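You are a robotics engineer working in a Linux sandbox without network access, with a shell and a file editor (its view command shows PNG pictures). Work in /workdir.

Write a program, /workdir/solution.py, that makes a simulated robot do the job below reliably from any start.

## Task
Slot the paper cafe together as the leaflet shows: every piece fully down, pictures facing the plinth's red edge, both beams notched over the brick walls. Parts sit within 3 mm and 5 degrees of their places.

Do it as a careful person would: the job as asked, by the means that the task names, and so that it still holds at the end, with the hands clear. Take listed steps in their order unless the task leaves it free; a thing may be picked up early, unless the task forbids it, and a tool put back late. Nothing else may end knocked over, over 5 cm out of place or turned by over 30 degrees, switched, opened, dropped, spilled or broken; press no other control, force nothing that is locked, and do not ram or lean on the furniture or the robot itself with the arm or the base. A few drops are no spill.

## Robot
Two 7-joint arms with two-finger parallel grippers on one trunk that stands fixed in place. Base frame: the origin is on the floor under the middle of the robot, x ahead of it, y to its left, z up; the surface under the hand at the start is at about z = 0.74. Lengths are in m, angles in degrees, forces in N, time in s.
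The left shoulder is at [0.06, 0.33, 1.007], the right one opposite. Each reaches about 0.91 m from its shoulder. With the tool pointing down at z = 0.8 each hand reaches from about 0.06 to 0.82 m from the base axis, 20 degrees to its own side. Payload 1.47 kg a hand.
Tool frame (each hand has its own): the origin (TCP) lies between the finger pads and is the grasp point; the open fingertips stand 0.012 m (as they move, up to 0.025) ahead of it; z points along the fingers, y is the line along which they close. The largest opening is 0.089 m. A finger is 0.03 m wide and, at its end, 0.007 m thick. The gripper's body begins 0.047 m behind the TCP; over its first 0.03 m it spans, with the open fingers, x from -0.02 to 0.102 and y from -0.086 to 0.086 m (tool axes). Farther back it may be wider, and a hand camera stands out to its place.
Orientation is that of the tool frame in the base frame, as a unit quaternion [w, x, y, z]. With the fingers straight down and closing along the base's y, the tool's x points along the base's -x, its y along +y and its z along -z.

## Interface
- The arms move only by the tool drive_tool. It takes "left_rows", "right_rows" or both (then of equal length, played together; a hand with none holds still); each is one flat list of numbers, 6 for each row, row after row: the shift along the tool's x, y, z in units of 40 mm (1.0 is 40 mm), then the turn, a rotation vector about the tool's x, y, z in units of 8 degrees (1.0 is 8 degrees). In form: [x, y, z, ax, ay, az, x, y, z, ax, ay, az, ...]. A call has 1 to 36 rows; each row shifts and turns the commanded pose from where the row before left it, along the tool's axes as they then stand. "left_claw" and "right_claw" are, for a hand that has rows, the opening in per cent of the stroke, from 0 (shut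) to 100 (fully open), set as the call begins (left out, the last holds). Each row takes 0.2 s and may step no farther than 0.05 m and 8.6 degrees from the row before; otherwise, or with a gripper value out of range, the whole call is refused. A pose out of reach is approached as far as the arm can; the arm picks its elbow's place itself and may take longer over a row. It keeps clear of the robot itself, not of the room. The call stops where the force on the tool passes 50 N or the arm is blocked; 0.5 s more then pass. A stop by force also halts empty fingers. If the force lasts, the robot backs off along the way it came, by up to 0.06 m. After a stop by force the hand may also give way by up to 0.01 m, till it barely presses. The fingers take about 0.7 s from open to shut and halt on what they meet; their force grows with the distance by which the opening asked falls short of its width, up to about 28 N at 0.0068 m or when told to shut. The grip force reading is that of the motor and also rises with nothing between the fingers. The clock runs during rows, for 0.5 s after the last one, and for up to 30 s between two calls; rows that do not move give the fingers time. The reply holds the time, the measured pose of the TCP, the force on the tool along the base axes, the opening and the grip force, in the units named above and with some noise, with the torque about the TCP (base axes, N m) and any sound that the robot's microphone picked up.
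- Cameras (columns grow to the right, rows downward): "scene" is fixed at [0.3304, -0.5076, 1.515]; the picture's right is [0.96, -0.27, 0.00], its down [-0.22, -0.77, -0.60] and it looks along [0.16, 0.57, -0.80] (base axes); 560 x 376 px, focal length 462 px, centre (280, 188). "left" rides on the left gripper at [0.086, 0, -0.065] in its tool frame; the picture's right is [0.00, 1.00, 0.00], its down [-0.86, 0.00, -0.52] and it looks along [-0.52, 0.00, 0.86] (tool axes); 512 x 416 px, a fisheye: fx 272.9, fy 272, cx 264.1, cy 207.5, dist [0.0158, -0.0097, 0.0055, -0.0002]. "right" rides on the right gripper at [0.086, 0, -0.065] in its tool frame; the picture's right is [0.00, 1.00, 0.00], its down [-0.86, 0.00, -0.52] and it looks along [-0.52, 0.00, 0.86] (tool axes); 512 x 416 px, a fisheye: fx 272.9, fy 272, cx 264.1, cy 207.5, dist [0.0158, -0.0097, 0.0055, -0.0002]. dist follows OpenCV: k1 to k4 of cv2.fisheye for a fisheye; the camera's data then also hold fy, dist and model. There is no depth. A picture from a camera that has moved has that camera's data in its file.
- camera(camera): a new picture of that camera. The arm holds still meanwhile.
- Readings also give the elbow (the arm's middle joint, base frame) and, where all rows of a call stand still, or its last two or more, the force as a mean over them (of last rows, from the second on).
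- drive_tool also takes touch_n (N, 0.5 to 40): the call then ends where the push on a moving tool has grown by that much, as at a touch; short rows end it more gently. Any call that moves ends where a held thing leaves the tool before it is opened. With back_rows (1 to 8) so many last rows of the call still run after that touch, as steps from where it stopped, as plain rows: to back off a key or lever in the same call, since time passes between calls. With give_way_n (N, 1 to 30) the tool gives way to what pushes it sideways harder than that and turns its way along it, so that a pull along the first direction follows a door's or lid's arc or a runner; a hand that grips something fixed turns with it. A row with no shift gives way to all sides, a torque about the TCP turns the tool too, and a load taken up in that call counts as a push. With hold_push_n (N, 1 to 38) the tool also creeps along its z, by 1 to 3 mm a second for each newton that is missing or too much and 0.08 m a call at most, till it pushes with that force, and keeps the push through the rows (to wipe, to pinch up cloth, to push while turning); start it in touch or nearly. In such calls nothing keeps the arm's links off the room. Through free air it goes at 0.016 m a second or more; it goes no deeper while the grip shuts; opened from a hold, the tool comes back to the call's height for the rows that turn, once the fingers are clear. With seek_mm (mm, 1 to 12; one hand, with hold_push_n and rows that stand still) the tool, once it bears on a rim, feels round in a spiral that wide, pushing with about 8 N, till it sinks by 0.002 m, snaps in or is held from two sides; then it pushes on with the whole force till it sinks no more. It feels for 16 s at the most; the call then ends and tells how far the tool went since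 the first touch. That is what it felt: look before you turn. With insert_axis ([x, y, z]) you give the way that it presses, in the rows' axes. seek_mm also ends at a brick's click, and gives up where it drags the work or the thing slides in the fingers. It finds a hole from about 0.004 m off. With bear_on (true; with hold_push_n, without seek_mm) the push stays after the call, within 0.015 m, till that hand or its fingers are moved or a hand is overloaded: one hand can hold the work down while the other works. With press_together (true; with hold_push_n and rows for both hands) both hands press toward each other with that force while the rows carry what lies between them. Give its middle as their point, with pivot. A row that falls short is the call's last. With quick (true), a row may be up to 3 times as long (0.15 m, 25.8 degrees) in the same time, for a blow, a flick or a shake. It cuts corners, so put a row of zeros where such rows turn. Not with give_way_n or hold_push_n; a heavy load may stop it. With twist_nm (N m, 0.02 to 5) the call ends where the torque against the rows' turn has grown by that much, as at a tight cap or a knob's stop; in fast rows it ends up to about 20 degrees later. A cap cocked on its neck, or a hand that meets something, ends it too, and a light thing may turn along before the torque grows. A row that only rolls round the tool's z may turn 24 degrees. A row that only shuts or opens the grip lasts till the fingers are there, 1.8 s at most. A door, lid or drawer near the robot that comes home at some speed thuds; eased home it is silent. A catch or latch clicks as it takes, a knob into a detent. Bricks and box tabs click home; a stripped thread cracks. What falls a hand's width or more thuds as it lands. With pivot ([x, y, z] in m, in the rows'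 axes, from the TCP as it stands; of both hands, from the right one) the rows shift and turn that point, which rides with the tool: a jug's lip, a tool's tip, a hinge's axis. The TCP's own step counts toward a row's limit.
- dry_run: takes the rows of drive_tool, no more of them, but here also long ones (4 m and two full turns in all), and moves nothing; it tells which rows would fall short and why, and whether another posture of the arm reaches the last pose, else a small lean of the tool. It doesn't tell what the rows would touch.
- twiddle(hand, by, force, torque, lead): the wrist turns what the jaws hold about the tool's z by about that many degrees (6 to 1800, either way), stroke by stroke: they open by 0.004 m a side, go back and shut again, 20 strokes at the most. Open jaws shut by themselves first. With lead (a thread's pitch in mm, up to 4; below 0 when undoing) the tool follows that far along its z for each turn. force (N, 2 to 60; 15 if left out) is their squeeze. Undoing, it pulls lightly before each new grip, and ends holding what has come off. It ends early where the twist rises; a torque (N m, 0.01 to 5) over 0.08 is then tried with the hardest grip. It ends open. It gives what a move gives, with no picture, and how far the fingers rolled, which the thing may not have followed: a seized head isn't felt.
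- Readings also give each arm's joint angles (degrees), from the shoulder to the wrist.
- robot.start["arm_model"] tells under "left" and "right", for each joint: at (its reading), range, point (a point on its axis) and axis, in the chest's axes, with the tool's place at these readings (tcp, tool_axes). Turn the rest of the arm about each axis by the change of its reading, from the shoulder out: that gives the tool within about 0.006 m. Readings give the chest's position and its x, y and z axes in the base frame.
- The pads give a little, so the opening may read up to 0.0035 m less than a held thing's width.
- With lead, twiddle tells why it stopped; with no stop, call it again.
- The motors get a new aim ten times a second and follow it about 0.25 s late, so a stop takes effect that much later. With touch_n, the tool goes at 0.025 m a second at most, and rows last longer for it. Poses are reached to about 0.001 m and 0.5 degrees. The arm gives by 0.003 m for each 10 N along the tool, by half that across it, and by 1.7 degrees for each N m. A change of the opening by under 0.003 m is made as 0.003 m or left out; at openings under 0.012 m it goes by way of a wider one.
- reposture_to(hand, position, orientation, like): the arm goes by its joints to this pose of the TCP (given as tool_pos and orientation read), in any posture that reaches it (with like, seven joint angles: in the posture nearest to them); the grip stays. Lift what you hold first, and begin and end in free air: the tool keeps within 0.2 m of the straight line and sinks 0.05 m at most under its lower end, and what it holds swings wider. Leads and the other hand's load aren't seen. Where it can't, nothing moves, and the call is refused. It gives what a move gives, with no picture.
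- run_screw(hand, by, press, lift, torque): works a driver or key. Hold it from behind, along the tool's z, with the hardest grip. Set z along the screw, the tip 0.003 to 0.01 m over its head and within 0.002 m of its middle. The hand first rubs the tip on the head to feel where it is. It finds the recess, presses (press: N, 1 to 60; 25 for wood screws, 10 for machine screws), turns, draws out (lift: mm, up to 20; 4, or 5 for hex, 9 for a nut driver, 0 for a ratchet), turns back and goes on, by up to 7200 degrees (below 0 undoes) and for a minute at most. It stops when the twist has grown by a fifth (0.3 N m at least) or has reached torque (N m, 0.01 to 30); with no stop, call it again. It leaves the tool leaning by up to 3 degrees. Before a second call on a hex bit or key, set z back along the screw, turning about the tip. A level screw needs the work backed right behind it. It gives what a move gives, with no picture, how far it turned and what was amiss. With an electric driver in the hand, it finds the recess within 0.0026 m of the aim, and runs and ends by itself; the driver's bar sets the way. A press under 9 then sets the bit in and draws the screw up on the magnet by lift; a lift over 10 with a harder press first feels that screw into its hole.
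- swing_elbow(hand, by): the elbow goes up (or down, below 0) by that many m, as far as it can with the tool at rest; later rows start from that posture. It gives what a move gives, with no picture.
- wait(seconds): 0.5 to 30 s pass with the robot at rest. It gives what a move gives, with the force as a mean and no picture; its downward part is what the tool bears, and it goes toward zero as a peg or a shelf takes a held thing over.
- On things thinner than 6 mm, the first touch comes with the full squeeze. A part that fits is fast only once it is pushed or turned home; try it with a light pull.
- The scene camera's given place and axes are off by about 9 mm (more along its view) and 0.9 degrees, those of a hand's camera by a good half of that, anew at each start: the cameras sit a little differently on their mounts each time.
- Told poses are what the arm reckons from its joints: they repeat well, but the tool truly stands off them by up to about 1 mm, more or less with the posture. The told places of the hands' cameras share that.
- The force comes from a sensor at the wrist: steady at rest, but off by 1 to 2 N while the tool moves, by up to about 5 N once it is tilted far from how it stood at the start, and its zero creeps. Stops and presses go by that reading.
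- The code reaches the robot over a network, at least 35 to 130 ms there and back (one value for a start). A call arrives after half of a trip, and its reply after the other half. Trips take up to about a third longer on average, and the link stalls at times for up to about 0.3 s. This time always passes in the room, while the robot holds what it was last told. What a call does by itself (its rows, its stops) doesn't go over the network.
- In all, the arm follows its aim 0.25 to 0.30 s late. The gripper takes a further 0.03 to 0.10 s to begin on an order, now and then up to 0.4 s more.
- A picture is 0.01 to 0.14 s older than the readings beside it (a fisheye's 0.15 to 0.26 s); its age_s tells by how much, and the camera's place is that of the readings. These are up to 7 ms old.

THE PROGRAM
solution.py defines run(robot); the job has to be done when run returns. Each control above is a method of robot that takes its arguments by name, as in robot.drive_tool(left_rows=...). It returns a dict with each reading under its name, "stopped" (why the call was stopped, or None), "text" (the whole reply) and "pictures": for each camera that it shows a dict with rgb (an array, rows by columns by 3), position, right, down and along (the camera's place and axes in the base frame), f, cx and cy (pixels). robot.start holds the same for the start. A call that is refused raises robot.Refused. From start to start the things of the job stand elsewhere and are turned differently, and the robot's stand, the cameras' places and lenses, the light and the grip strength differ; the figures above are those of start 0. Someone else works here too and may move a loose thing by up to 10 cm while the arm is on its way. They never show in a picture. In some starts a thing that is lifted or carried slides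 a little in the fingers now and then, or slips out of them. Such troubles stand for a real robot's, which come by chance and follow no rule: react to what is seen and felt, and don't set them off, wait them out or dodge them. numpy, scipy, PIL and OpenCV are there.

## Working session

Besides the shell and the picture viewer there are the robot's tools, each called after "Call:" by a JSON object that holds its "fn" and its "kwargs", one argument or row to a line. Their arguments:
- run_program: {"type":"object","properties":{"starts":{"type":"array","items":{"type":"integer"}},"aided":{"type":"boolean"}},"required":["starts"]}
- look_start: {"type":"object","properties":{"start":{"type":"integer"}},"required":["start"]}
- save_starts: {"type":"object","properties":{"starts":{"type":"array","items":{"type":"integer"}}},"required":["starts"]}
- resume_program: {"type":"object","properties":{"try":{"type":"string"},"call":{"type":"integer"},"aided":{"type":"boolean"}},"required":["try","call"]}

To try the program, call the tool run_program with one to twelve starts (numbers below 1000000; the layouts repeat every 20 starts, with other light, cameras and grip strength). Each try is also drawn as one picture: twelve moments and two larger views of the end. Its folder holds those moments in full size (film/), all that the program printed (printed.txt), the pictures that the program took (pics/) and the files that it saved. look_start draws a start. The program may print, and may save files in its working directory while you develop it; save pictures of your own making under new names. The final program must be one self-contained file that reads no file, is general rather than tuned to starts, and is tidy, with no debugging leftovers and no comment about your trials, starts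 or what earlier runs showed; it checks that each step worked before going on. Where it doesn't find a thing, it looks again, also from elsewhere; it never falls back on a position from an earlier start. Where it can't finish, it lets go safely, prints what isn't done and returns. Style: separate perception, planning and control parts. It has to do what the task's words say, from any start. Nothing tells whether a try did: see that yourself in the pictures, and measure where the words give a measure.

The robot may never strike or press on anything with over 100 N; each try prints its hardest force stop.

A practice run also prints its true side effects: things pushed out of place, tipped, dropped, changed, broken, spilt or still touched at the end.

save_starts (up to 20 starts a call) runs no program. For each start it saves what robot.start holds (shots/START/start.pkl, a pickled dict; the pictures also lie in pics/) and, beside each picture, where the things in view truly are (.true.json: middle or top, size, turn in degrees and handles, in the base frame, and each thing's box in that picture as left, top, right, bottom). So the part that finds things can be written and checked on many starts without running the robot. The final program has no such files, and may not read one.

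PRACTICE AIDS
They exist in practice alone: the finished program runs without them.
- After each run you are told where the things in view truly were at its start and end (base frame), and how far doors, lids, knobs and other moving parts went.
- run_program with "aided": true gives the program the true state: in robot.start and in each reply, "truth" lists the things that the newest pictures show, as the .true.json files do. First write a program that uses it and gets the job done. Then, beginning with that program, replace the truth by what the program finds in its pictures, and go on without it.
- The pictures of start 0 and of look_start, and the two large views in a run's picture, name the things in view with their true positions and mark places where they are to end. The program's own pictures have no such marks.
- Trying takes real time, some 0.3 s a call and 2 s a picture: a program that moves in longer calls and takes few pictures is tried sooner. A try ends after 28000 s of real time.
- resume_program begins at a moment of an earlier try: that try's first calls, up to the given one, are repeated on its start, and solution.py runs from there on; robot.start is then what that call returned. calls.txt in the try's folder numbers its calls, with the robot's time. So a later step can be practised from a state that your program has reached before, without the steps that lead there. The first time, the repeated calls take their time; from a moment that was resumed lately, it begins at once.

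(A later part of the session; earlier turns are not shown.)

```bash
cd /workdir; cat src/3_perception.py
```

```text
# ---------------------------------------------------------------------------------------------
# Perception: pictures are compared with a model of the scene
# ---------------------------------------------------------------------------------------------

OPPONENT = np.float32([[1 / 3, 1, 0.5], [1 / 3, -1, 0.5], [1 / 3, 0, -1]])
PIECE_TOLERANCE, SCENE_TOLERANCE = np.float32([0.24, 0.14, 0.14]), np.float32([0.25, 0.07, 0.08])
SHADE, HUE_LIMIT = np.float32([1, -0.1, -0.05]), 0.06


def tones(rgb):
    """Log brightness and two log hues, so that light and shade only add a constant."""
    return np.log(np.asarray(rgb, np.float32) + 40) @ OPPONENT


def mismatch(difference, tolerance):
    """From 0 for equal tones to 1 for unrelated ones."""
    squared = np.square(difference) @ tolerance ** -2
    return squared / (squared + 1)


class View:
    """A picture with its lens, the camera's pose, and what is known to lie before that camera."""

    def __init__(self, picture):
        self.rgb = np.asarray(picture['rgb'], np.float32)
        self.focal = np.float32([picture['f'], picture.get('fy', picture['f'])])
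        self.centre = np.float32([picture['cx'], picture['cy']])
        self.fisheye = picture.get('model') == 'fisheye'
        self.distortion = np.float32([*picture['dist'][::-1], 1]) if self.fisheye else None
        axes = Rotation.from_matrix(np.column_stack([picture[key] for key in ('right', 'down', 'along')]))
        self.told = frame(np.multiply(picture['position'], 1000), axes.as_rotvec(degrees=True))
        self.pose = self.told
        self.tones = [tones(cv2.GaussianBlur(self.rgb, (0, 0), blur)) for blur in (0.5, 2.2)]
        self.lit = self.tones[1][..., 0] > np.log(42)
        self.depth = np.float32(1e5) * self.lit
        self.novelty = np.full(self.depth.shape, 0.7, np.float32)

    def pixels(self, points):
        """Projects points that are given in the camera's frame."""
        radius = np.hypot(points[..., 0], points[..., 1]) + 1e-6
        if self.fisheye:
            angle = np.arctan2(radius, points[..., 2])
            scale = angle * np.polyval(self.distortion, angle * angle) / radius
        else:
            scale = 1 / np.maximum(points[..., 2], 1e-3)
        return points[..., :2] * scale[..., None] * self.focal + self.centre

    def rays(self, pixels):
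        """Directions, in the fisheye camera's frame, of pixels."""
        plane = (pixels - self.centre) / self.focal
        radius = angle = norm(plane, axis=-1, keepdims=True) + 1e-9
        for _ in range(3):
            angle = radius / np.polyval(self.distortion, angle * angle)
        return np.concatenate([plane / radius * np.sin(angle), np.cos(angle)], -1)

    def expect(self, scenery, hands):
        """Draws the known scene to learn what it hides and which pixels it does not explain."""
        height, width = self.depth.shape
        rays = self.rays(vector(*np.meshgrid(range(width), range(height)))).reshape(-1, 3) @ self.pose[:3, :3].T
        depth, colours, faces, level = render([TABLE, *scenery, *hands], self.pose[:3, 3], rays)
        seen, expected, known = self.tones[0].reshape(-1, 3), tones(colours), np.isfinite(colours[:, 0])
        cast = np.median((seen - expected)[known & level], 0) if (known & level).sum() > 1000 else 0
        self.tones = [image - np.float32(cast) for image in self.tones]
        seen = self.tones[0].reshape(-1, 3)
        for face in np.unique(faces[known & ~level]):
            pixels = np.nonzero(faces == face)[0]
            expected[pixels] += np.clip(np.median(seen[pixels] - expected[pixels], 0), (-1, -0.1, -0.1), (0.2, 0.2, 0.2))
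        spots = self.pose[:3, 3] + depth[:, None] * rays
        table = ~known & (abs(spots - (0, 0, TABLE_TOP)) < (210, 400, 0.1)).all(-1)
        expected[~known] = np.median(seen[table], 0) if table.any() else tones(WHITE)
        seen, expected = self.tones[0], expected.reshape(height, width, 3)
        shadowed = tones(0.55 * np.maximum(np.exp(expected @ inv(OPPONENT)) - 40, 0))
        low, high = cv2.erode(expected, np.ones((5, 5))), cv2.dilate(expected, np.ones((5, 5)))
        depth_of_shadow = np.clip((low - seen)[..., :1] / np.maximum((expected - shadowed)[..., :1], 0.01), 0, 1)
        seen = seen + depth_of_shadow * (expected - shadowed)
        excess = seen - np.clip(seen, low - np.float32([0.03, 0.03, 0.03]), high + np.float32([0.05, 0.03, 0.03]))
        contrast = cv2.morphologyEx(self.tones[0][..., 0], cv2.MORPH_GRADIENT, np.ones((7, 7)))
        missing = np.clip(1 - 3 * contrast / np.clip((high - low)[..., 0], 1e-3, 0.4), 0, 1)
        missing *= ((high - low)[..., 0] > 0.2) & (cv2.erode(known.reshape(height, width) * 1.0, np.ones((5, 5))) > 0)
        self.novelty = np.maximum(mismatch(excess, SCENE_TOLERANCE), missing)
        plinth = known & (abs(spots[:, 2]) < 0.01)
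        self.plinth_missing = plinth.sum() > 3000 and self.novelty.ravel()[plinth].mean() > 0.4
        self.depth = np.float32(depth.reshape(height, width)) * self.lit
        self.familiar = (known | table).reshape(height, width)


def lookup(image, pixels, how=cv2.INTER_LINEAR):
    return cv2.remap(image, np.ascontiguousarray(pixels, np.float32), None, how)


def render(solids, origin, rays):
    """For each ray: how far it goes, the colour (NaN if unpainted) and number of the face it meets,
    and whether that face looks up."""
    depth, colours = np.full(len(rays), 1e6), np.full((len(rays), 3), np.nan)
    faces, level = np.zeros(len(rays), int), np.zeros(len(rays), bool)
    for number, solid in enumerate(solids):
        towards = solid.pose[:3, 3] - origin
        beyond = towards @ towards - solid.half @ solid.half
        near = np.nonzero(rays @ towards > (np.sqrt(beyond) if beyond > 0 else -np.inf))[0]
        distance, points = strike(solid, origin, rays[near])
        hit = distance < depth[near]
        near, distance, points = near[hit], distance[hit], points[hit]
        paint = np.nan if solid.paint is None else solid.paint
        if callable(paint):
            paint = paint(points * 0.9999)
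            hit = np.isfinite(paint[:, 0])
            near, distance, points, paint = near[hit], distance[hit], points[hit], paint[hit]
        axis = (abs(points) - solid.half).argmax(-1)
        depth[near], colours[near], faces[near] = distance, paint, 3 * number + axis
        level[near] = abs(solid.pose[2, axis]) > 0.9
    return depth, colours, faces, level


def overlay(swatch, poses, view):
    """Lays a swatch over a picture at each pose. For each sample: its pixel, its share of the picture (a full
    view from 200 mm counts as one), its tones, and by how much the pixel's tones differ, shade aside."""
    seen = inv(view.pose) @ poses
    facing = -(seen[:, :3, 2] * seen[:, :3, 3]).sum(-1)
    spots = carry(np.float32(seen @ shift(z=np.sign(facing) * swatch.relief)), np.float32(swatch.points))
    pixels, distance = view.pixels(spots), np.sqrt(np.square(spots) @ np.ones(3, np.float32))
    area = np.float32(abs(facing)[:, None] / len(swatch.points)) / distance * (200 / np.maximum(distance, 150)) ** 2
    area *= lookup(view.depth, pixels, cv2.INTER_NEAREST) > distance - 1.5
    expected = tones(swatch.colours)[(facing > 0).astype(int)]
    difference = lookup(view.tones[swatch.soft], pixels) - expected
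    inner = (area * swatch.inside)[:, None]
    shade = inner @ difference / (inner.sum(-1, keepdims=True) + 1e-9)
    light = shade[..., :1] * SHADE
    return pixels, area, expected, difference - light - np.clip(shade - light, -HUE_LIMIT, HUE_LIMIT)


def weigh(swatch, poses, views, presumption=0):
    """For each pose: by how much the swatch explains the pixels it covers better than the known scene does,
    and stands out from those around it. A presumption that the thing is there discounts the known scene."""
    gain = np.zeros(len(poses))
    for view, first in itertools.product(views, range(0, len(poses), 400)):
        pixels, area, _, difference = overlay(swatch, poses[first:first + 400], view)
        wrong, novelty = mismatch(difference, PIECE_TOLERANCE), np.maximum(lookup(view.novelty, pixels), presumption)
        gain[first:first + 400] += (area * np.where(swatch.inside, novelty - wrong, wrong - 0.55)).sum(-1)
    return gain


class Sighting(namedtuple('Sighting', 'pose gain cover likeness')):
    """A fitted pose. Cover tells how much of the thing shows, likeness how well that agrees with its model."""

    def sure(self, least_cover=0.06, least_likeness=0.58):
        return self.likeness > least_likeness and self.gain > 0.06 * self.cover and self.cover > least_cover


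def likeness(area, inside, expected, difference):
    """A print is judged by its correlation with the picture, a plain face by its evenness and its outline."""
    inner, outer = (area * part / (area @ part + 1e-9) for part in (inside, ~inside))
    drawn = (expected - inner @ expected) / PIECE_TOLERANCE
    seen, wrong = drawn + difference / PIECE_TOLERANCE, mismatch(difference, PIECE_TOLERANCE)
    shared, pattern, scatter = (inner @ (a * b).sum(-1) for a, b in ((drawn, seen), (drawn, drawn), (seen, seen)))
    return shared / np.sqrt(pattern * scatter) if pattern > 0.3 else 0.35 + (outer - inner) @ wrong


def sighting(swatch, pose, views, gain):
    overlays = [[part[0] for part in overlay(swatch, pose[None], view)[1:]] for view in views]
    cover = np.array([area @ swatch.inside for area, _, _ in overlays]) + 1e-9
    alike = [likeness(area, swatch.inside, *rest) for area, *rest in overlays]
    return Sighting(pose, gain, cover.sum(), np.average(alike, weights=cover))


def climb(score, poses, spread, pivot, rounds, brood, keep):
    """Improves the best few poses by ever smaller random steps about a pivot. Returns them, best first."""
    scores = score(poses)
    best = np.argsort(-scores)[:keep]
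    poses, scores = poses[best], scores[best]
    rows = np.arange(len(poses))
    for scale in np.geomspace(1, 0.1, rounds):
        steps = RANDOM.normal(size=(len(poses), brood, 6)) * spread * scale
        trials = poses[:, None] @ pivot @ nudge(steps * (RANDOM.random(steps.shape) < 0.7)) @ inv(pivot)
        tried = score(trials.reshape(-1, 4, 4)).reshape(len(poses), brood)
        winners = tried.argmax(1)
        better = tried[rows, winners] > scores
        poses[better], scores[better] = trials[rows, winners][better], tried[rows, winners][better]
    return poses[np.argsort(-scores)]


def distance_to(solids, points):
    """Distance of points from the nearest solid, negative inside it."""
    nearest = np.full(points.shape[:-1], 50, np.float32)
    for solid in solids:
        beyond = abs(carry(np.float32(inv(solid.pose)), points)) - np.float32(solid.half)
        nearest = np.minimum(nearest, np.maximum(np.maximum(beyond[..., 0], beyond[..., 1]), beyond[..., 2]))
    return nearest


class Finder:
    """Finds one cutout in some views. Without supports it is presumed to be about where it is looked for.
    With them it may be anywhere, but has to rest on them, or in a slot, without sinking in."""

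    def __init__(self, art, views, supports=(), slots=()):
        self.art, self.views, self.supports, self.slots = art, views, supports, slots
        self.presumption = 0 if supports else 0.6

    def implausibility(self, poses):
        if not self.supports:
            return 0
        points = carry(np.float32(poses), np.float32(self.art.rim))
        distance, lowered = distance_to(self.supports, points), distance_to(self.supports, points - np.float32(2 * UP))
        in_slot = distance_to(self.slots, points) < 1
        distance[in_slot], lowered[in_slot] = THICKNESS / 2, 0
        clear = np.maximum(distance - 2.5, 0)
        sunk, afloat = np.clip(1.2 - distance, 0, 3).mean(-1), (clear + 5 * np.maximum(lowered - distance + 1, 0)).min(-1)
        spread = (points - carry(poses, self.art.balance)) @ np.float32(COMPASS.T)
        toppling = -(spread - 6 * clear[..., None]).max(1).min(-1) * ~in_slot.any(-1)
        return len(self.views) * (0.15 * sunk + 0.008 * np.minimum(afloat, 20) + 0.003 * np.clip(toppling - 3, 0, 30))

    def rough(self, poses):
        return weigh(self.art.rough, poses, self.views, self.presumption) - self.implausibility(poses)

    def fine(self, poses):
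        return weigh(self.art.fine, poses, self.views, self.presumption) - self.implausibility(poses)

    def polish(self, poses, freedom, pivot):
        """The best of some roughly right poses, fitted closely along the free axes."""
        spread = np.array([1, 1, 1, 2, 2, 1.5]) * (np.asarray(freedom) > 0)
        pose = climb(self.fine, climb(self.fine, poses, 1.5 * spread, pivot, 8, 16, 4), 0.7 * spread, pivot, 12, 30, 1)
        return sighting(self.art.fine, pose[0], self.views, self.fine(pose)[0])

    def near(self, guesses, doubt, pivot):
        """Doubt tells how far the guesses may be off along and about each axis of the pivot."""
        guesses = np.reshape(guesses, (-1, 4, 4))
        steps = nudge(RANDOM.uniform(-1, 1, (800 // len(guesses), 1, 6)) * doubt)
        poses = (guesses @ pivot @ steps @ inv(pivot)).reshape(-1, 4, 4)
        poses = climb(self.rough, poses, np.minimum(np.divide(doubt, 2), 4), pivot, 6, 16, 12)
        return self.polish(np.concatenate([guesses, poses]), doubt, pivot)

    def in_rails(self, taken):
        """The piece stands in a rail, beside the solids that are already taken."""
        places = np.array([shift(x, y + along, BOARD_TOP) @ STANDING for x, y, half in RAILS
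                           for along in np.arange(-half, half, 3)])
        places = places[distance_to(taken, carry(places, self.art.rough.points)).min(-1) > 0]
        freedom = np.array([2, 0, 0, 2, 0, 0])
        poses = climb(self.rough, places, freedom, np.eye(4), 4, 10, 24)
        return self.polish(poses, freedom, np.eye(4))

    def anywhere(self, around, radius):
        """The piece may lie in any pose within the radius of a place."""
        centre, size = self.art.centre, max(self.art.width, self.art.height)
        middles = self.likely_spots(around, radius, size, 9000)
        poses = frame(middles, Rotation.random(len(middles), RANDOM).as_rotvec(degrees=True))
        heading, flip, *slope = RANDOM.uniform((0, 0, -12, -12), (360, 2, 12, 12), (len(middles) // 3, 4)).T
        poses[::3] = frame(middles[::3], vector(*slope, 0)) @ spin(z=heading) @ spin(y=180 * np.floor(flip))
        poses[1::3] = frame(middles[1::3], vector(*slope, 0)) @ spin(z=heading) @ STANDING
        spread = np.array([size / 10 + 3, size / 10 + 3, 4, 12, 12, 12])
        poses = climb(self.rough, poses @ inv(centre), spread, centre, 8, 8, 240)
        poses = distinct(climb(self.rough, poses, spread / 2, centre, 8, 16, 60), centre, 6)
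        flip, roll = combinations((0, 180), range(0, 360, 90))
        poses = (poses[:, None] @ centre @ spin(y=flip) @ spin(z=roll) @ inv(centre)).reshape(-1, 4, 4)
        poses = distinct(climb(self.rough, poses, spread * 0.6, centre, 14, 16, 48), centre, 6)
        return max((self.polish(pose[None], np.ones(6), centre) for pose in poses), key=lambda found: found.gain)

    def likely_spots(self, around, radius, size, count):
        """Random spots, most of them where every view shows something unexplained."""
        steps = np.arange(-radius, radius, 4.0)
        x, y, z = np.meshgrid(around[0] + steps, around[1] + steps, np.arange(TABLE_TOP, 115, 4.0), indexing='ij')
        spots = vector(x, y, z).reshape(len(steps), -1, 3)
        votes = np.zeros(spots.shape[:2])
        for view in self.views:
            seen = carry(inv(view.pose), spots)
            pixels = view.pixels(seen)
            visible = lookup(view.depth, pixels, cv2.INTER_NEAREST) > norm(seen, axis=-1)
            votes += visible * (lookup(cv2.GaussianBlur(view.novelty, (0, 0), size / 12), pixels) - 0.1)
        odds = np.maximum(votes.ravel(), 1e-3) ** 4
        return spots.reshape(-1, 3)[RANDOM.choice(len(odds), count, p=odds / odds.sum())]


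def distinct(poses, centre, count):
    kept = [poses[0]]
    for pose in poses:
        distance, angle = apart(np.array(kept) @ centre, pose @ centre)
        if len(kept) < count and ((distance > 8) | (angle > 25)).all():
            kept.append(pose)
    return np.array(kept)


def kit_swatch(solids):
    """Samples of the bare kit as it looks from above, smoothed so that the chequer does not show."""
    x, y = np.meshgrid(np.arange(-140, 151, 2.0), np.arange(-326, 327, 2.0))
    spots = vector(x, y, -1e5).reshape(-1, 3)
    depth, colours, _, _ = render(solids, np.array([0, 0, 1e5]), unit(spots))
    spots = unit(spots) * depth[:, None] + (0, 0, 1e5)
    colours = cv2.GaussianBlur(colours.reshape(x.shape + (3,)), (0, 0), 1.5).reshape(-1, 3)
    odds = np.where((abs(spots[:, :2]) < (90, 107)).all(-1), 4.0, 1.0)
    chosen = RANDOM.choice(len(spots), 700, p=odds / odds.sum())
    return Swatch(spots[chosen], np.float32([colours[chosen]] * 2), np.ones(len(chosen), bool), 0, True)


def find_kit(swatch, views, guess, reach, turn):
    """The kit's pose within reach and turn of a guess, in the frame that the views are given in."""
    count = int(np.clip(reach * reach * turn / 400, 300, 30000))
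    poses = guess @ nudge(RANDOM.uniform(-1, 1, (count, 6)) * (reach, reach, 0, 0, 0, turn))
    sparse = swatch._replace(points=swatch.points[:150], colours=swatch.colours[:, :150], inside=swatch.inside[:150])
    for samples, spread, effort in ((sparse, (15, 15, 0, 0, 0, 6), (6, 12, 80)), (swatch, (6, 6, 3, 0, 0, 2), (12, 20, 5))):
        poses = climb(lambda tried: weigh(samples, tried, views), poses, np.array(spread), np.eye(4), *effort)
    return sighting(swatch, poses[0], views, weigh(swatch, poses[:1], views)[0])


def chequer_corners(view, kit, reach):
    """The chequer's corners (on the plinth, in the picture) within reach of where the kit's pose puts them."""
    grain, half, slack = 0.4, 11, int(reach / 0.4)
    signs = np.sign(np.arange(-half, half + 1, dtype=np.float32))
    template = cv2.GaussianBlur(np.outer(signs, signs), (0, 0), 1.5)
    steps = np.arange(-half - slack, half + slack + 1) * grain
    patch, to_camera = vector(*np.meshgrid(steps, steps, indexing='ij'), 0), inv(view.pose) @ kit
    grey, corners, found = view.rgb.mean(-1), [], []
    for i, j in itertools.product(range(-3, 5), range(-5, 6)):
        corner = vector(i, j, 0) * SQUARE
        scores = cv2.matchTemplate(lookup(grey, view.pixels(carry(to_camera, patch + corner))),
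                                   template * (-1) ** (i + j), cv2.TM_CCOEFF_NORMED)
        a, b = np.unravel_index(scores.argmax(), scores.shape)
        if scores[a, b] > 0.88 and 0 < min(a, b) and max(a, b) < 2 * slack:
            offset = vector(a + summit(*scores[a - 1:a + 2, b]), b + summit(*scores[a, b - 1:b + 2]), slack)
            corners.append(corner)
            found.append(corner + (offset - slack) * grain)
    return np.reshape(corners, (-1, 3)), view.pixels(carry(to_camera, np.reshape(found, (-1, 3))))


def summit(before, middle, after):
    return 0.5 * (before - after) / (before - 2 * middle + after - 1e-9)


def fit_plinth(view, kit, doubt, reach):
    """The kit's pose refined on the chequer's corners, or None if too few of them show."""
    for slack in (reach, 1.6):
        corners, pixels = chequer_corners(view, kit, slack)
        if len(corners) < 8:
            return None

        def residuals(steps):
            errors = view.pixels(carry(inv(view.pose) @ kit @ nudge(steps * doubt), corners)) - pixels
            return np.r_[errors.ravel() / 0.2, steps]

        fit = least_squares(residuals, np.zeros(6), loss='soft_l1')
        kit = kit @ nudge(fit.x * doubt)
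    return kit if np.median(abs(fit.fun)) < 1.5 else None


def calibrate(mount, kit, sightings):
    """A camera's pose on its hand and the kit's pose, from tool poses and the kit as seen at each."""
    def solution(x):
        return mount @ nudge(x[:6]), kit @ nudge(np.r_[x[6:9], 0, 0, x[9]])

    def residuals(x):
        camera, plinth = solution(x)
        errors = six_of(np.array([inv(plinth) @ tool @ camera @ seen for tool, seen in sightings]))
        return np.r_[(errors / (0.25, 0.25, 0.25, 0.15, 0.15, 0.08)).ravel(), x[:6] / (6, 6, 6, 0.7, 0.7, 0.7)]

    return solution(least_squares(residuals, np.zeros(10), loss='soft_l1', f_scale=2).x)
```

```bash
cd /workdir; cat src/4_planning.py
```

```text
# ---------------------------------------------------------------------------------------------
# Planning: the robot's shape and reach, paths, viewpoints and grasps
# ---------------------------------------------------------------------------------------------

FULL_GAP, GRASP_GAP, RELEASE_GAP, PAD = 89, 18, 12, 16
UPPER_ARM, FOREARM, WRIST_OFFSET, HAND_LENGTH = 297, 351, 76, 247
SAG, LIFT, HOVER = 26, 42, 32


def fingertip(gap):
    """How far the fingertips stand ahead of the tool's origin: they swing back as they open."""
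    return 24.5 - 13 * ((gap / 2 + 5) ** 2 - 25) / 2425


PALM = [box((-36, 40), (-52, 52), (-155, -47)), box((-58, -30), (-21, 21), (-122, -80)),
        box((74, 114), (-21, 21), (-100, -60)), box((38, 95), (-10, 10), (-132, -88)),
        box((-48, 48), (-48, 48), (-290, -155))]
SLEEVE = [box((-48, 48), (-48, 48), (-FOREARM, 40))]


def hand_solids(gap, shut_to=None):
    """The hand, with the room that its fingers sweep if they shut to a smaller gap."""
    shut_to = gap if shut_to is None else shut_to
    tip = fingertip(shut_to)
    return [box((-PAD, PAD), (side * shut_to / 2, side * (gap / 2 + thick)), (tip - back, tip - front))
            for thick, front, back in ((7, 0, 12), (12, 12, 42), (20, 42, 47), (31, 47, 54), (47, 54, 85))
            for side in (1, -1)] + PALM


def across(v, axis):
    return v - axis * (v * axis).sum(-1, keepdims=True)


def forearm(shoulder, tools):
    """The forearm's pose (at the wrist, z away from the raised elbow) and how far the arm is stretched."""
    axis = tools[..., :3, 2]
    above_hand, elbow = tools[..., :3, 3] - HAND_LENGTH * axis, shoulder + 200 * UP
    for _ in range(2):
        wrist = above_hand - WRIST_OFFSET * unit(across(above_hand - elbow, axis))
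        stretch, span = norm(wrist - shoulder, axis=-1, keepdims=True), unit(wrist - shoulder)
        along = np.clip((stretch ** 2 + UPPER_ARM ** 2 - FOREARM ** 2) / (2 * stretch), -UPPER_ARM, UPPER_ARM)
        elbow = shoulder + span * along + unit(across(UP, span)) * np.sqrt(UPPER_ARM ** 2 - along ** 2)
    return frame(wrist, swing_to(UP, unit(wrist - elbow))), stretch[..., 0]


def swing_to(start, end):
    return unit(np.cross(start, end)) * np.degrees(np.arccos(np.clip(end @ start, -1, 1)))[..., None]


def strain(shoulder, tools, spare=1):
    """How awkward tool poses are for an arm: infinite beyond its limits, less some room to spare."""
    pose, stretch = forearm(shoulder, tools)
    x, y, z = np.moveaxis((pose[..., None, :3, 2] @ tools[..., :3, :3])[..., 0, :], -1, 0)
    roll_room, bend = np.degrees(abs(np.arctan2(y, -x))), np.degrees(np.arccos(np.clip(z, -1, 1)))
    tilt = np.degrees(np.arccos(np.clip(-tools[..., 2, 2], -1, 1)))
    possible = ((stretch < 642 - 8 * spare) & (stretch > 170 + 20 * spare) & (roll_room > 8 + 10 * spare)
                & (bend > 12 + 8 * spare) & (bend < 150 - 10 * spare) & (tilt < 105))
    crossing = np.maximum(abs(tools[..., 1, 3] - shoulder[1]) - 300, 0)
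    cost = (tilt / 45) ** 2 + np.maximum(stretch - 570, 0) / 80 + np.maximum(40 - roll_room, 0) / 50 + crossing / 300
    return np.where(possible, cost, np.inf)


def within_reach(shoulder, tool):
    """The pose, drawn towards the shoulder as far as that is needed."""
    towards = unit(across(shoulder - tool[:3, 3], UP))
    poses = frame(np.arange(0, 200, 8)[:, None] * towards) @ tool
    return poses[np.argmax(forearm(shoulder, poses)[1] < 630)]


def glide(shoulder, waypoints, step, turn):
    """Poses along waypoints, the first left out. The hand never rolls through the stop of its last joint."""
    tools = np.array(waypoints)
    swing = swing_to(-UP, tools[:, :3, 2])
    camera_side = (frame(turn=-swing) @ tools)[:, :2, 0]
    elbow_side = (frame(turn=-swing) @ forearm(shoulder, tools)[0])[:, :2, 2]
    stop = np.degrees(np.arctan2(elbow_side[:, 1], elbow_side[:, 0]))
    yaw = stop + (np.degrees(np.arctan2(-camera_side[:, 1], -camera_side[:, 0])) - stop) % 360
    states, legs = np.column_stack([tools[:, :3, 3], swing, yaw]), []
    for start, end, length in zip(states, states[1:], np.broadcast_to(step, len(states) - 1)):
        change = end - start
        count = int(max(norm(change[:3]) / length, (norm(change[3:6]) + abs(change[6])) / turn)) + 1
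        leg = np.linspace(start, end, count + 1)[1:]
        legs.append(nudge(leg[:, :6]) @ spin(z=leg[:, 6]) @ DOWN)
    return legs


# tool: its pose on the piece as it closes; grip: the same once closed; gap and width: the opening before and
# after; bite: how far the fingers overlap the piece; pitch: how far they turn it; lever: the piece's length
Grasp = namedtuple('Grasp', 'tool grip gap width bite pitch lever cost')


def face_grasps(art, angles, pitches):
    """Grasps by the two faces, from some angles round the outline. Pitched ones scoop under an edge."""
    points, grasps = art.points[::7, :2], []
    for angle in angles:
        inward = -vector(np.sin(np.radians(angle)), np.cos(np.radians(angle)))
        sideways = vector(inward[1], -inward[0])
        deep, wide = points @ inward, (points - points.mean(0) * (0, 1)) @ sideways
        for offset in np.arange(-96, 97, 6 if art.width < 100 else 12):
            band = deep[abs(wide - offset) < PAD - 1]
            if not wide.min() + 4 < offset < wide.max() - 4:
                continue
            spot = inward * band.min() + sideways * (offset + points.mean(0)[1] * sideways[1])
            edge = frame((*spot, 0), (0, 0, 180 - angle)) @ spin(x=-90)
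            for bite, pitch, roll in itertools.product((6, 9, *range(13, 38, 4)), pitches, (0, 180)):
                area = (band < band.min() + bite).sum() * 7 / art.SCALE ** 2
                if area > max(110, 13 * bite) and (not pitch or bite in (6, 9, 17)):
                    slope, lever = np.radians(pitch), deep.max() - band.min()
                    gap = GRASP_GAP + 4 * round(bite * np.tan(abs(slope)) / 4)
                    aside = np.sign(pitch) * (gap / 2 - 1.2 - THICKNESS / 2 / np.cos(slope))
                    cost = 10 / np.sqrt(bite) + 25 / np.sqrt(area) + abs(pitch) / 15 + abs(offset) / 25
                    grasps.append((edge, roll, aside, gap, bite, pitch, lever, cost))
    edge, roll, aside, gap, bite, pitch, lever, cost = map(np.array, zip(*grasps))
    rolled, ahead = edge @ spin(z=roll), bite - fingertip(gap)
    return Grasp(rolled @ spin(x=pitch) @ shift(y=aside, z=ahead), rolled @ shift(z=ahead),
                 gap, np.full(len(gap), THICKNESS), bite, pitch, lever, cost)


def edge_grasps(art):
    """Pinches across two opposite edges, for a piece that lies flat."""
    points, grasps = art.points[::3], []
    for heading in (0, 90):
        along, wide = carry(spin(z=-heading), points)[:, :2].T
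        for offset in np.arange(along.min() - 8, along.max() + 9, 2):
            band = abs(along - offset) < PAD - 1
            low, high = wide[band].min(), wide[band].max()
            sides = [along[band & (abs(wide - limit) < 1.2)] for limit in (low, high)]
            contact = min(side.max() for side in sides) - max(side.min() for side in sides)
            if high - low > 82 or contact < 6 or np.ptp(wide[abs(along - offset) < PAD + 2]) > high - low + 3:
                continue
            width = 2 * round((high - low) / 2)
            for flip, roll, bite in itertools.product((0, 180), (0, 180), (2.0, 4.0, 7.0)):
                tool = (spin(z=heading) @ shift(offset, (low + high) / 2) @ spin(y=flip) @ spin(z=roll)
                        @ shift(z=bite - THICKNESS / 2 - fingertip(width)))
                cost = 4 + 3 / bite + 6 / contact + abs(offset - along.mean()) / 60
                grasps.append((tool, tool, min(width + 12, FULL_GAP), width, bite, 0, 0, cost))
    return grasps and Grasp(*map(np.array, zip(*grasps)))


def pick_out(grasps, index):
    return Grasp(*(field[index] for field in grasps))


def batches(costs, size):
    """The indices of the finite costs, cheapest first, some at a time."""
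    order = np.argsort(costs)[:np.isfinite(costs).sum()]
    return [order[first:first + size] for first in range(0, len(order), size)]


def backed_off(tools, bite):
    return tools @ shift(z=-np.maximum(bite + 12, 25))


def scoop(tool, grasp):
    """Tool poses that tip a piece up about its far edge until it lies along the fingers."""
    angles = np.radians(grasp.pitch) * np.array([1, 0.75, 0.5, 0.25, 0])
    y, z = np.sin(angles[0]) - np.sin(angles), np.cos(angles[0]) - np.cos(angles)
    return tool @ shift(y=grasp.lever * y[1:], z=grasp.lever * z[1:])


class Scene:
    """All that is known to stand on the table."""

    def __init__(self):
        self.pieces = cafe_pieces()
        self.kit = kit_solids(self.pieces)
        self.unsurveyed = [box((x - 10, x + 10), (y - half, y + half), (BOARD_TOP, 100)) for x, y, half in RAILS]

    def others(self, but):
        return [piece for piece in self.pieces if piece is not but and piece.pose is not None]

    def missing(self):
        return [piece for piece in self.pieces if piece.pose is None]

    def piece_solids(self, but=None):
        return [solid for piece in self.others(but) for solid in moved(piece.pose, piece.art.solids)]

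    def solids(self, but=None):
        return [TABLE, *self.kit, *self.piece_solids(but)]

    def obstacles(self, but=None):
        return [*self.solids(but), LEAFLET, *self.unsurveyed]

    def drawn(self, but=None):
        return [*self.kit, *(moved(piece.pose, [piece.art.drawn])[0] for piece in self.others(but))]


def load_solids(arm):
    return moved(inv(arm.grip), arm.held.art.solids) if arm.held else []


def arm_solids(shoulder, tool, hand):
    return moved(tool, hand) + moved(forearm(shoulder, tool)[0], SLEEVE)


class Planner:
    """Plans for arms in a scene. It reads the arms' state and moves nothing."""

    def __init__(self, scene):
        self.scene, self.grasp_sets = scene, {}

    def room(self, arm, tools, movers, mind_other=True):
        """For each tool pose, how much room each part has beyond its margin from each obstacle."""
        rooms = [gaps(tools, movers, [*self.scene.obstacles(), *arm.columns], 8) - 5]
        if mind_other:
            other = arm.other
            parts = arm_solids(other.shoulder, other.pose, hand_solids(other.gap) + load_solids(other))
            rooms += [gaps(tools, movers, parts, 24) - 20, gaps(forearm(arm.shoulder, tools)[0], SLEEVE, parts, 24) - 20]
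        return np.concatenate([room.reshape(len(tools), -1) for room in rooms], 1)

    def routes(self, arm, goal, gap):
        """Free ways to a goal, the lowest first. A carried piece is given room to sag in the fingers."""
        start, load = arm.pose, load_solids(arm)
        sagged = [solid for part in (0.5, 1) for solid in moved(frame(-start[2, :3] * SAG * part), load)]
        movers = hand_solids(max(gap, arm.gap), min(gap, arm.gap)) + load + sagged
        if self.room(arm, goal[None], hand_solids(gap) + load).min() < -19:
            return
        allowed = np.minimum(self.room(arm, np.array([start, goal]), movers).min(0), 0) - 0.5
        for way in self.ways(arm, start, goal):
            way = [pose for before, pose in zip([start, *way], way) if pose is goal or sum(apart(before, pose)) > 1]
            tools = np.concatenate(glide(arm.shoulder, [start, *way], 8, 4))
            if np.isfinite(strain(arm.shoulder, tools[2:], 0)).all() and (self.room(arm, tools, movers) > allowed).all():
                yield way

    @staticmethod
    def ways(arm, start, goal):
        def lifted(pose, height):
            return within_reach(arm.shoulder, shift(z=max(height - pose[2, 3], 0)) @ pose)

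        yield [goal]
        for rise in (0, 15, 35, 60, 90, 130):
            height = max(start[2, 3], goal[2, 3]) + rise
            first, last = lifted(start, height), lifted(goal, height)
            low = lifted(start, start[2, 3] + 12)
            for lane in goal[0, 3] + np.array([0, -20, 20, -45, 45] if arm.held else []):
                entry = frame((lane - goal[0, 3], start[1, 3] - goal[1, 3], 0)) @ last
                yield [first, within_reach(arm.shoulder, entry), shift(x=lane - goal[0, 3]) @ last, last, goal]
            yield [first, last, goal]
            yield [low, first, last, goal]
        yield [lifted(start, 200), arm.home, lifted(goal, 200), goal]

    def viewpoints(self, arm, points, faces, distance, gap, near=None, earlier=(), but=None):
        """Tool poses from which the arm's camera sees the points, and the plinth if it can; the best first.
        Faces are the directions that the points are best seen from; earlier cameras are kept away from."""
        count, middle, near = 8000, points.mean(0), arm.pose if near is None else near
        turns = frame(turn=RANDOM.normal(size=(count, 3)) * (22, 22, 0)) @ spin(z=RANDOM.uniform(0, 360, count))
        sight = unit(vector(*RANDOM.uniform(-0.5, 0.5, (2, count)), 1)) * RANDOM.uniform(*distance, (count, 1))
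        tools = turns @ DOWN
        tools[:, :3, 3] = middle - (tools @ arm.mount @ frame(sight))[:, :3, 3]
        tools[0] = arm.pose
        cameras = (tools @ arm.mount)[:, :3, 3]
        bearing, away = unit(cameras - middle), norm(cameras - middle, axis=-1)
        quality = ((1 + (bearing @ np.transpose(faces)).max(-1)) / 2) ** 3 * np.minimum(distance[0] / away, 1)
        for camera in earlier:
            quality *= np.minimum(norm(bearing - unit(camera - middle), axis=-1) / 0.8, 1)
        travel, turn = apart(near, tools)
        cost = 0.12 * strain(arm.shoulder, tools) + travel / 2000 + turn / 1200
        roomy, free = moved(np.eye(4), hand_solids(gap, 0) + load_solids(arm), 5), []
        for batch in batches(cost - quality, 400):
            free += list(batch[self.room(arm, tools[batch], roomy).min(-1) > 0])
            if len(free) > 150:
                break
        if not free:
            return []
        tools, hand = tools[free], hand_solids(gap) + load_solids(arm)
        blocking = self.scene.solids(but) + moved(arm.other.pose, hand_solids(arm.other.gap), 2)
        corners = vector(*combinations(range(-3, 5), range(-5, 6, 2)), 0.1) * SQUARE
        seen, chequer = (visible(arm.mount, tools, spots, hand, blocking) for spots in (points, corners))
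        share = seen.mean(-1) / max(seen.mean(-1).max(), 0.05)
        chequer &= unit(cameras[free, None] - corners)[..., 2] > 0.45
        bonus = np.minimum(chequer.sum(-1) / 16, 1) * (0.3 if norm(middle[:2]) < 130 else 0.1)
        return tools[np.argsort(cost[free] - quality[free] * share ** 2 - bonus)][:20]

    def grasps_of(self, art):
        """The grasps that can seat a cutout, and all those that can pick it up."""
        if art not in self.grasp_sets:
            sets = [face_grasps(art, range(0, 360, 15), (0, 15, -15, 28, -28, 38, -38, 48, -48)), edge_grasps(art)]
            every = Grasp(*map(np.concatenate, zip(*filter(None, sets))))
            self.grasp_sets[art] = tuple(pick_out(grasps, gaps(grasps.grip, PALM, art.solids, 5).min((1, 2)) > 4)
                                         for grasps in (face_grasps(art, (0, 10, -10, 20, -20, 30, -30), [0]), every))
        return self.grasp_sets[art]

    def seating(self, arm, piece, grips, margin=1.5):
        """For each grip: the cost of seating the piece with it (infinite if that can't be done), and the seat."""
        costs = np.full((len(piece.seats), len(grips)), np.inf)
        for cost, seat in zip(costs, piece.seats):
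            tools = seat @ grips
            high = shift(z=piece.depth + HOVER) @ tools
            cost[:] = np.maximum(strain(arm.shoulder, tools), strain(arm.shoulder, high))
            cost += np.where((abs(grips[:, 2, 1]) > 0.99) & (grips[:, 1, 2] < -0.7), 0, np.inf)
            cost += np.maximum(abs((grips @ shift(z=12))[:, 0, 3]) - max(piece.art.tab / 2, 12), 0) / 8
            index = np.nonzero(np.isfinite(cost))[0]
            for pose in (tools, backed_off(tools, 10), high):
                if len(index):
                    room = gaps(pose[index], hand_solids(RELEASE_GAP), self.scene.obstacles(piece), 4).min((1, 2))
                    cost[index] += np.where(room > margin, (4 - room) / 8, np.inf)
        return costs.min(0), np.array(piece.seats)[costs.argmin(0)]

    def reaching(self, arm, piece, pose, grasps, extra=()):
        """For each grasp: the cost of taking the piece at a pose with it, infinite if the hand doesn't fit."""
        tools, obstacles = pose @ grasps.tool, [*self.scene.obstacles(piece), *extra]
        before, after = backed_off(tools, grasps.bite), shift(z=LIFT) @ tools
        cost = np.max([strain(arm.shoulder, poses) for poses in (tools, before, after)], 0)
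        for gap, width in set(zip(grasps.gap, grasps.width)):
            for poses, shut_to in ((tools, width), (tools @ shift(z=-12), gap), (before, gap), (after, width)):
                index = np.nonzero(np.isfinite(cost) & (grasps.gap == gap) & (grasps.width == width))[0]
                if len(index):
                    room = gaps(poses[index], hand_solids(gap, shut_to), obstacles, 4).min((1, 2))
                    cost[index] += np.where(room > 0.2, (4 - room) / 6, np.inf)
        return cost

    def takeovers(self, taker, piece, grip, width):
        """The seating grasps that leave the giver's hand room, the best first."""
        grasps = self.grasps_of(piece.art)[0]
        giver = moved(grip, hand_solids(min(width + 12, FULL_GAP), width))
        room = np.min([gaps(tools, hand_solids(GRASP_GAP + 6, THICKNESS), giver, 6).min((1, 2))
                       for tools in (grasps.tool, backed_off(grasps.tool, grasps.bite))], 0)
        grasps = pick_out(grasps, room > 3)
        cost = grasps.cost + self.seating(taker, piece, grasps.grip)[0] if len(grasps.cost) else grasps.cost
        return pick_out(grasps._replace(cost=cost), np.argsort(cost)[:np.isfinite(cost).sum()])

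    def grasp(self, arms, piece, pose, whim=0):
        """The best arm and grasp for a piece at a pose: one that can seat it, else one to hand it over from.
        Whim varies the choice, so that what has failed isn't simply repeated."""
        options = []
        for direct, grasps in zip((True, False), self.grasps_of(piece.art)):
            for arm in arms:
                bound = grasps.cost + strain(arm.shoulder, pose @ grasps.tool) + whim * RANDOM.random(len(grasps.cost))
                found = 0
                for index in batches(bound, 300):
                    batch = pick_out(grasps, index)
                    cost = bound[index] + self.reaching(arm, piece, pose, batch)
                    seating, seats = self.seating(arm, piece, batch.grip)
                    seating += apart(pose @ batch.grip, seats @ batch.grip)[1] / 400
                    for i in np.argsort(cost + (seating if direct else np.minimum(seating, 8)))[:12]:
                        grasp = pick_out(batch, i)
                        if np.isfinite(cost[i]) and not direct and not arm.other.held:
                            onward = self.takeovers(arm.other, piece, grasp.grip, grasp.width).cost
                            seating[i] = min(seating[i], 2 + onward.min(initial=np.inf))
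                        if np.isfinite(cost[i] + seating[i]):
                            options.append((cost[i] + seating[i], arm, grasp))
                            found += 1
                    if found >= 12:
                        break
            if options and min(option[0] for option in options) < 9:
                break
        return min(options, key=lambda option: option[0])[1:] if options else None

    def meetings(self, giver, taker):
        """Pairs of tool poses at which one hand can take a piece over from the other, the best first."""
        count, piece = 12000, giver.held
        grasps = self.takeovers(taker, piece, giver.grip, giver.gap)
        if not len(grasps.cost):
            return
        grasps = pick_out(grasps, np.minimum(RANDOM.geometric(0.12, count), len(grasps.cost)) - 1)
        between = (giver.shoulder + taker.shoulder) / 2 * (1, 1, 0)
        middles = between + RANDOM.uniform((270, -130, 60), (480, 130, 220), (count, 3))
        poses = frame(middles, Rotation.random(count, RANDOM).as_rotvec(degrees=True)) @ inv(piece.art.centre)
        gives, takes = poses @ giver.grip, poses @ grasps.tool
        spread = (forearm(giver.shoulder, gives)[0] - forearm(taker.shoulder, takes)[0])[:, 1, 3] * giver.side
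        cost = grasps.cost + np.maximum(250 - spread, 0) / 60 + middles[:, 2] / 150
        for arm, tools in ((giver, gives), (taker, takes)):
            cost += np.maximum(strain(arm.shoulder, tools, 2.5), strain(arm.shoulder, tools @ shift(z=-50), 2))
        cost += apart(giver.pose, gives)[1] / 200
        for i in np.argsort(cost)[:min(np.isfinite(cost).sum(), 150)]:
            holding, taking = hand_solids(giver.gap) + load_solids(giver), hand_solids(GRASP_GAP + 6)
            if (self.room(giver, gives[i, None], moved(np.eye(4), holding, 20), False).min() > 0
                    and self.room(taker, takes[i, None], moved(np.eye(4), taking, 15), False).min() > 0
                    and gaps(np.eye(4)[None], arm_solids(giver.shoulder, gives[i], PALM[-1:]),
                             arm_solids(taker.shoulder, takes[i], PALM[-1:])).min() > 35):
                yield gives[i], takes[i]


def resting_places(arm):
    """Tool poses that hold the arm's load just over the strips between the rails, the nearest first."""
    rim = carry(arm.load, arm.held.art.rim)
    spots = vector(*combinations((-78, -8, 75), (-270, -220, -170, 170, 220, 270)), 15)
    offsets = spots - (*rim.mean(0)[:2], rim[:, 2].min())
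    return frame(offsets[np.argsort(norm(offsets, axis=-1))]) @ arm.pose


def visible(mount, tools, points, hand, blocking):
    """Which points the camera on a hand sees from each tool pose."""
    x, y, z = np.moveaxis(carry(inv(tools @ mount), points), -1, 0)
    seen = (np.hypot(x, y) < 1.15 * z) & (abs(y) < 0.8 * z)
    for solids, origins, spots in ((hand, mount[:3, 3], carry(inv(tools), points)),
                                   (blocking, (tools @ mount)[:, None, :3, 3], points)):
        rays, distance = unit(spots - origins), norm(spots - origins, axis=-1)
        for solid in solids:
            seen &= strike(solid, origins, rays)[0] > distance - 2
    return seen


def next_poke(misses):
    """Where (along and across a slot) to try next: the spot most likely to fit, given where it didn't."""
    play, spots = np.array([1.3, 0.4]), vector(*combinations(np.arange(-2, 2.1, 0.25), np.arange(-4, 4.1, 0.4)))
    odds = np.exp(-0.5 * norm(spots / (0.65, 1.5), axis=-1) ** 2)

    def fits(at):
        return np.prod(1 / (1 + np.exp((abs(spots - at) - 1) / 0.2)), -1)

    for miss in misses:
        odds *= 1 - 0.9 * fits(miss / play)
    return max(spots, key=lambda spot: odds @ fits(spot)) * play
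```

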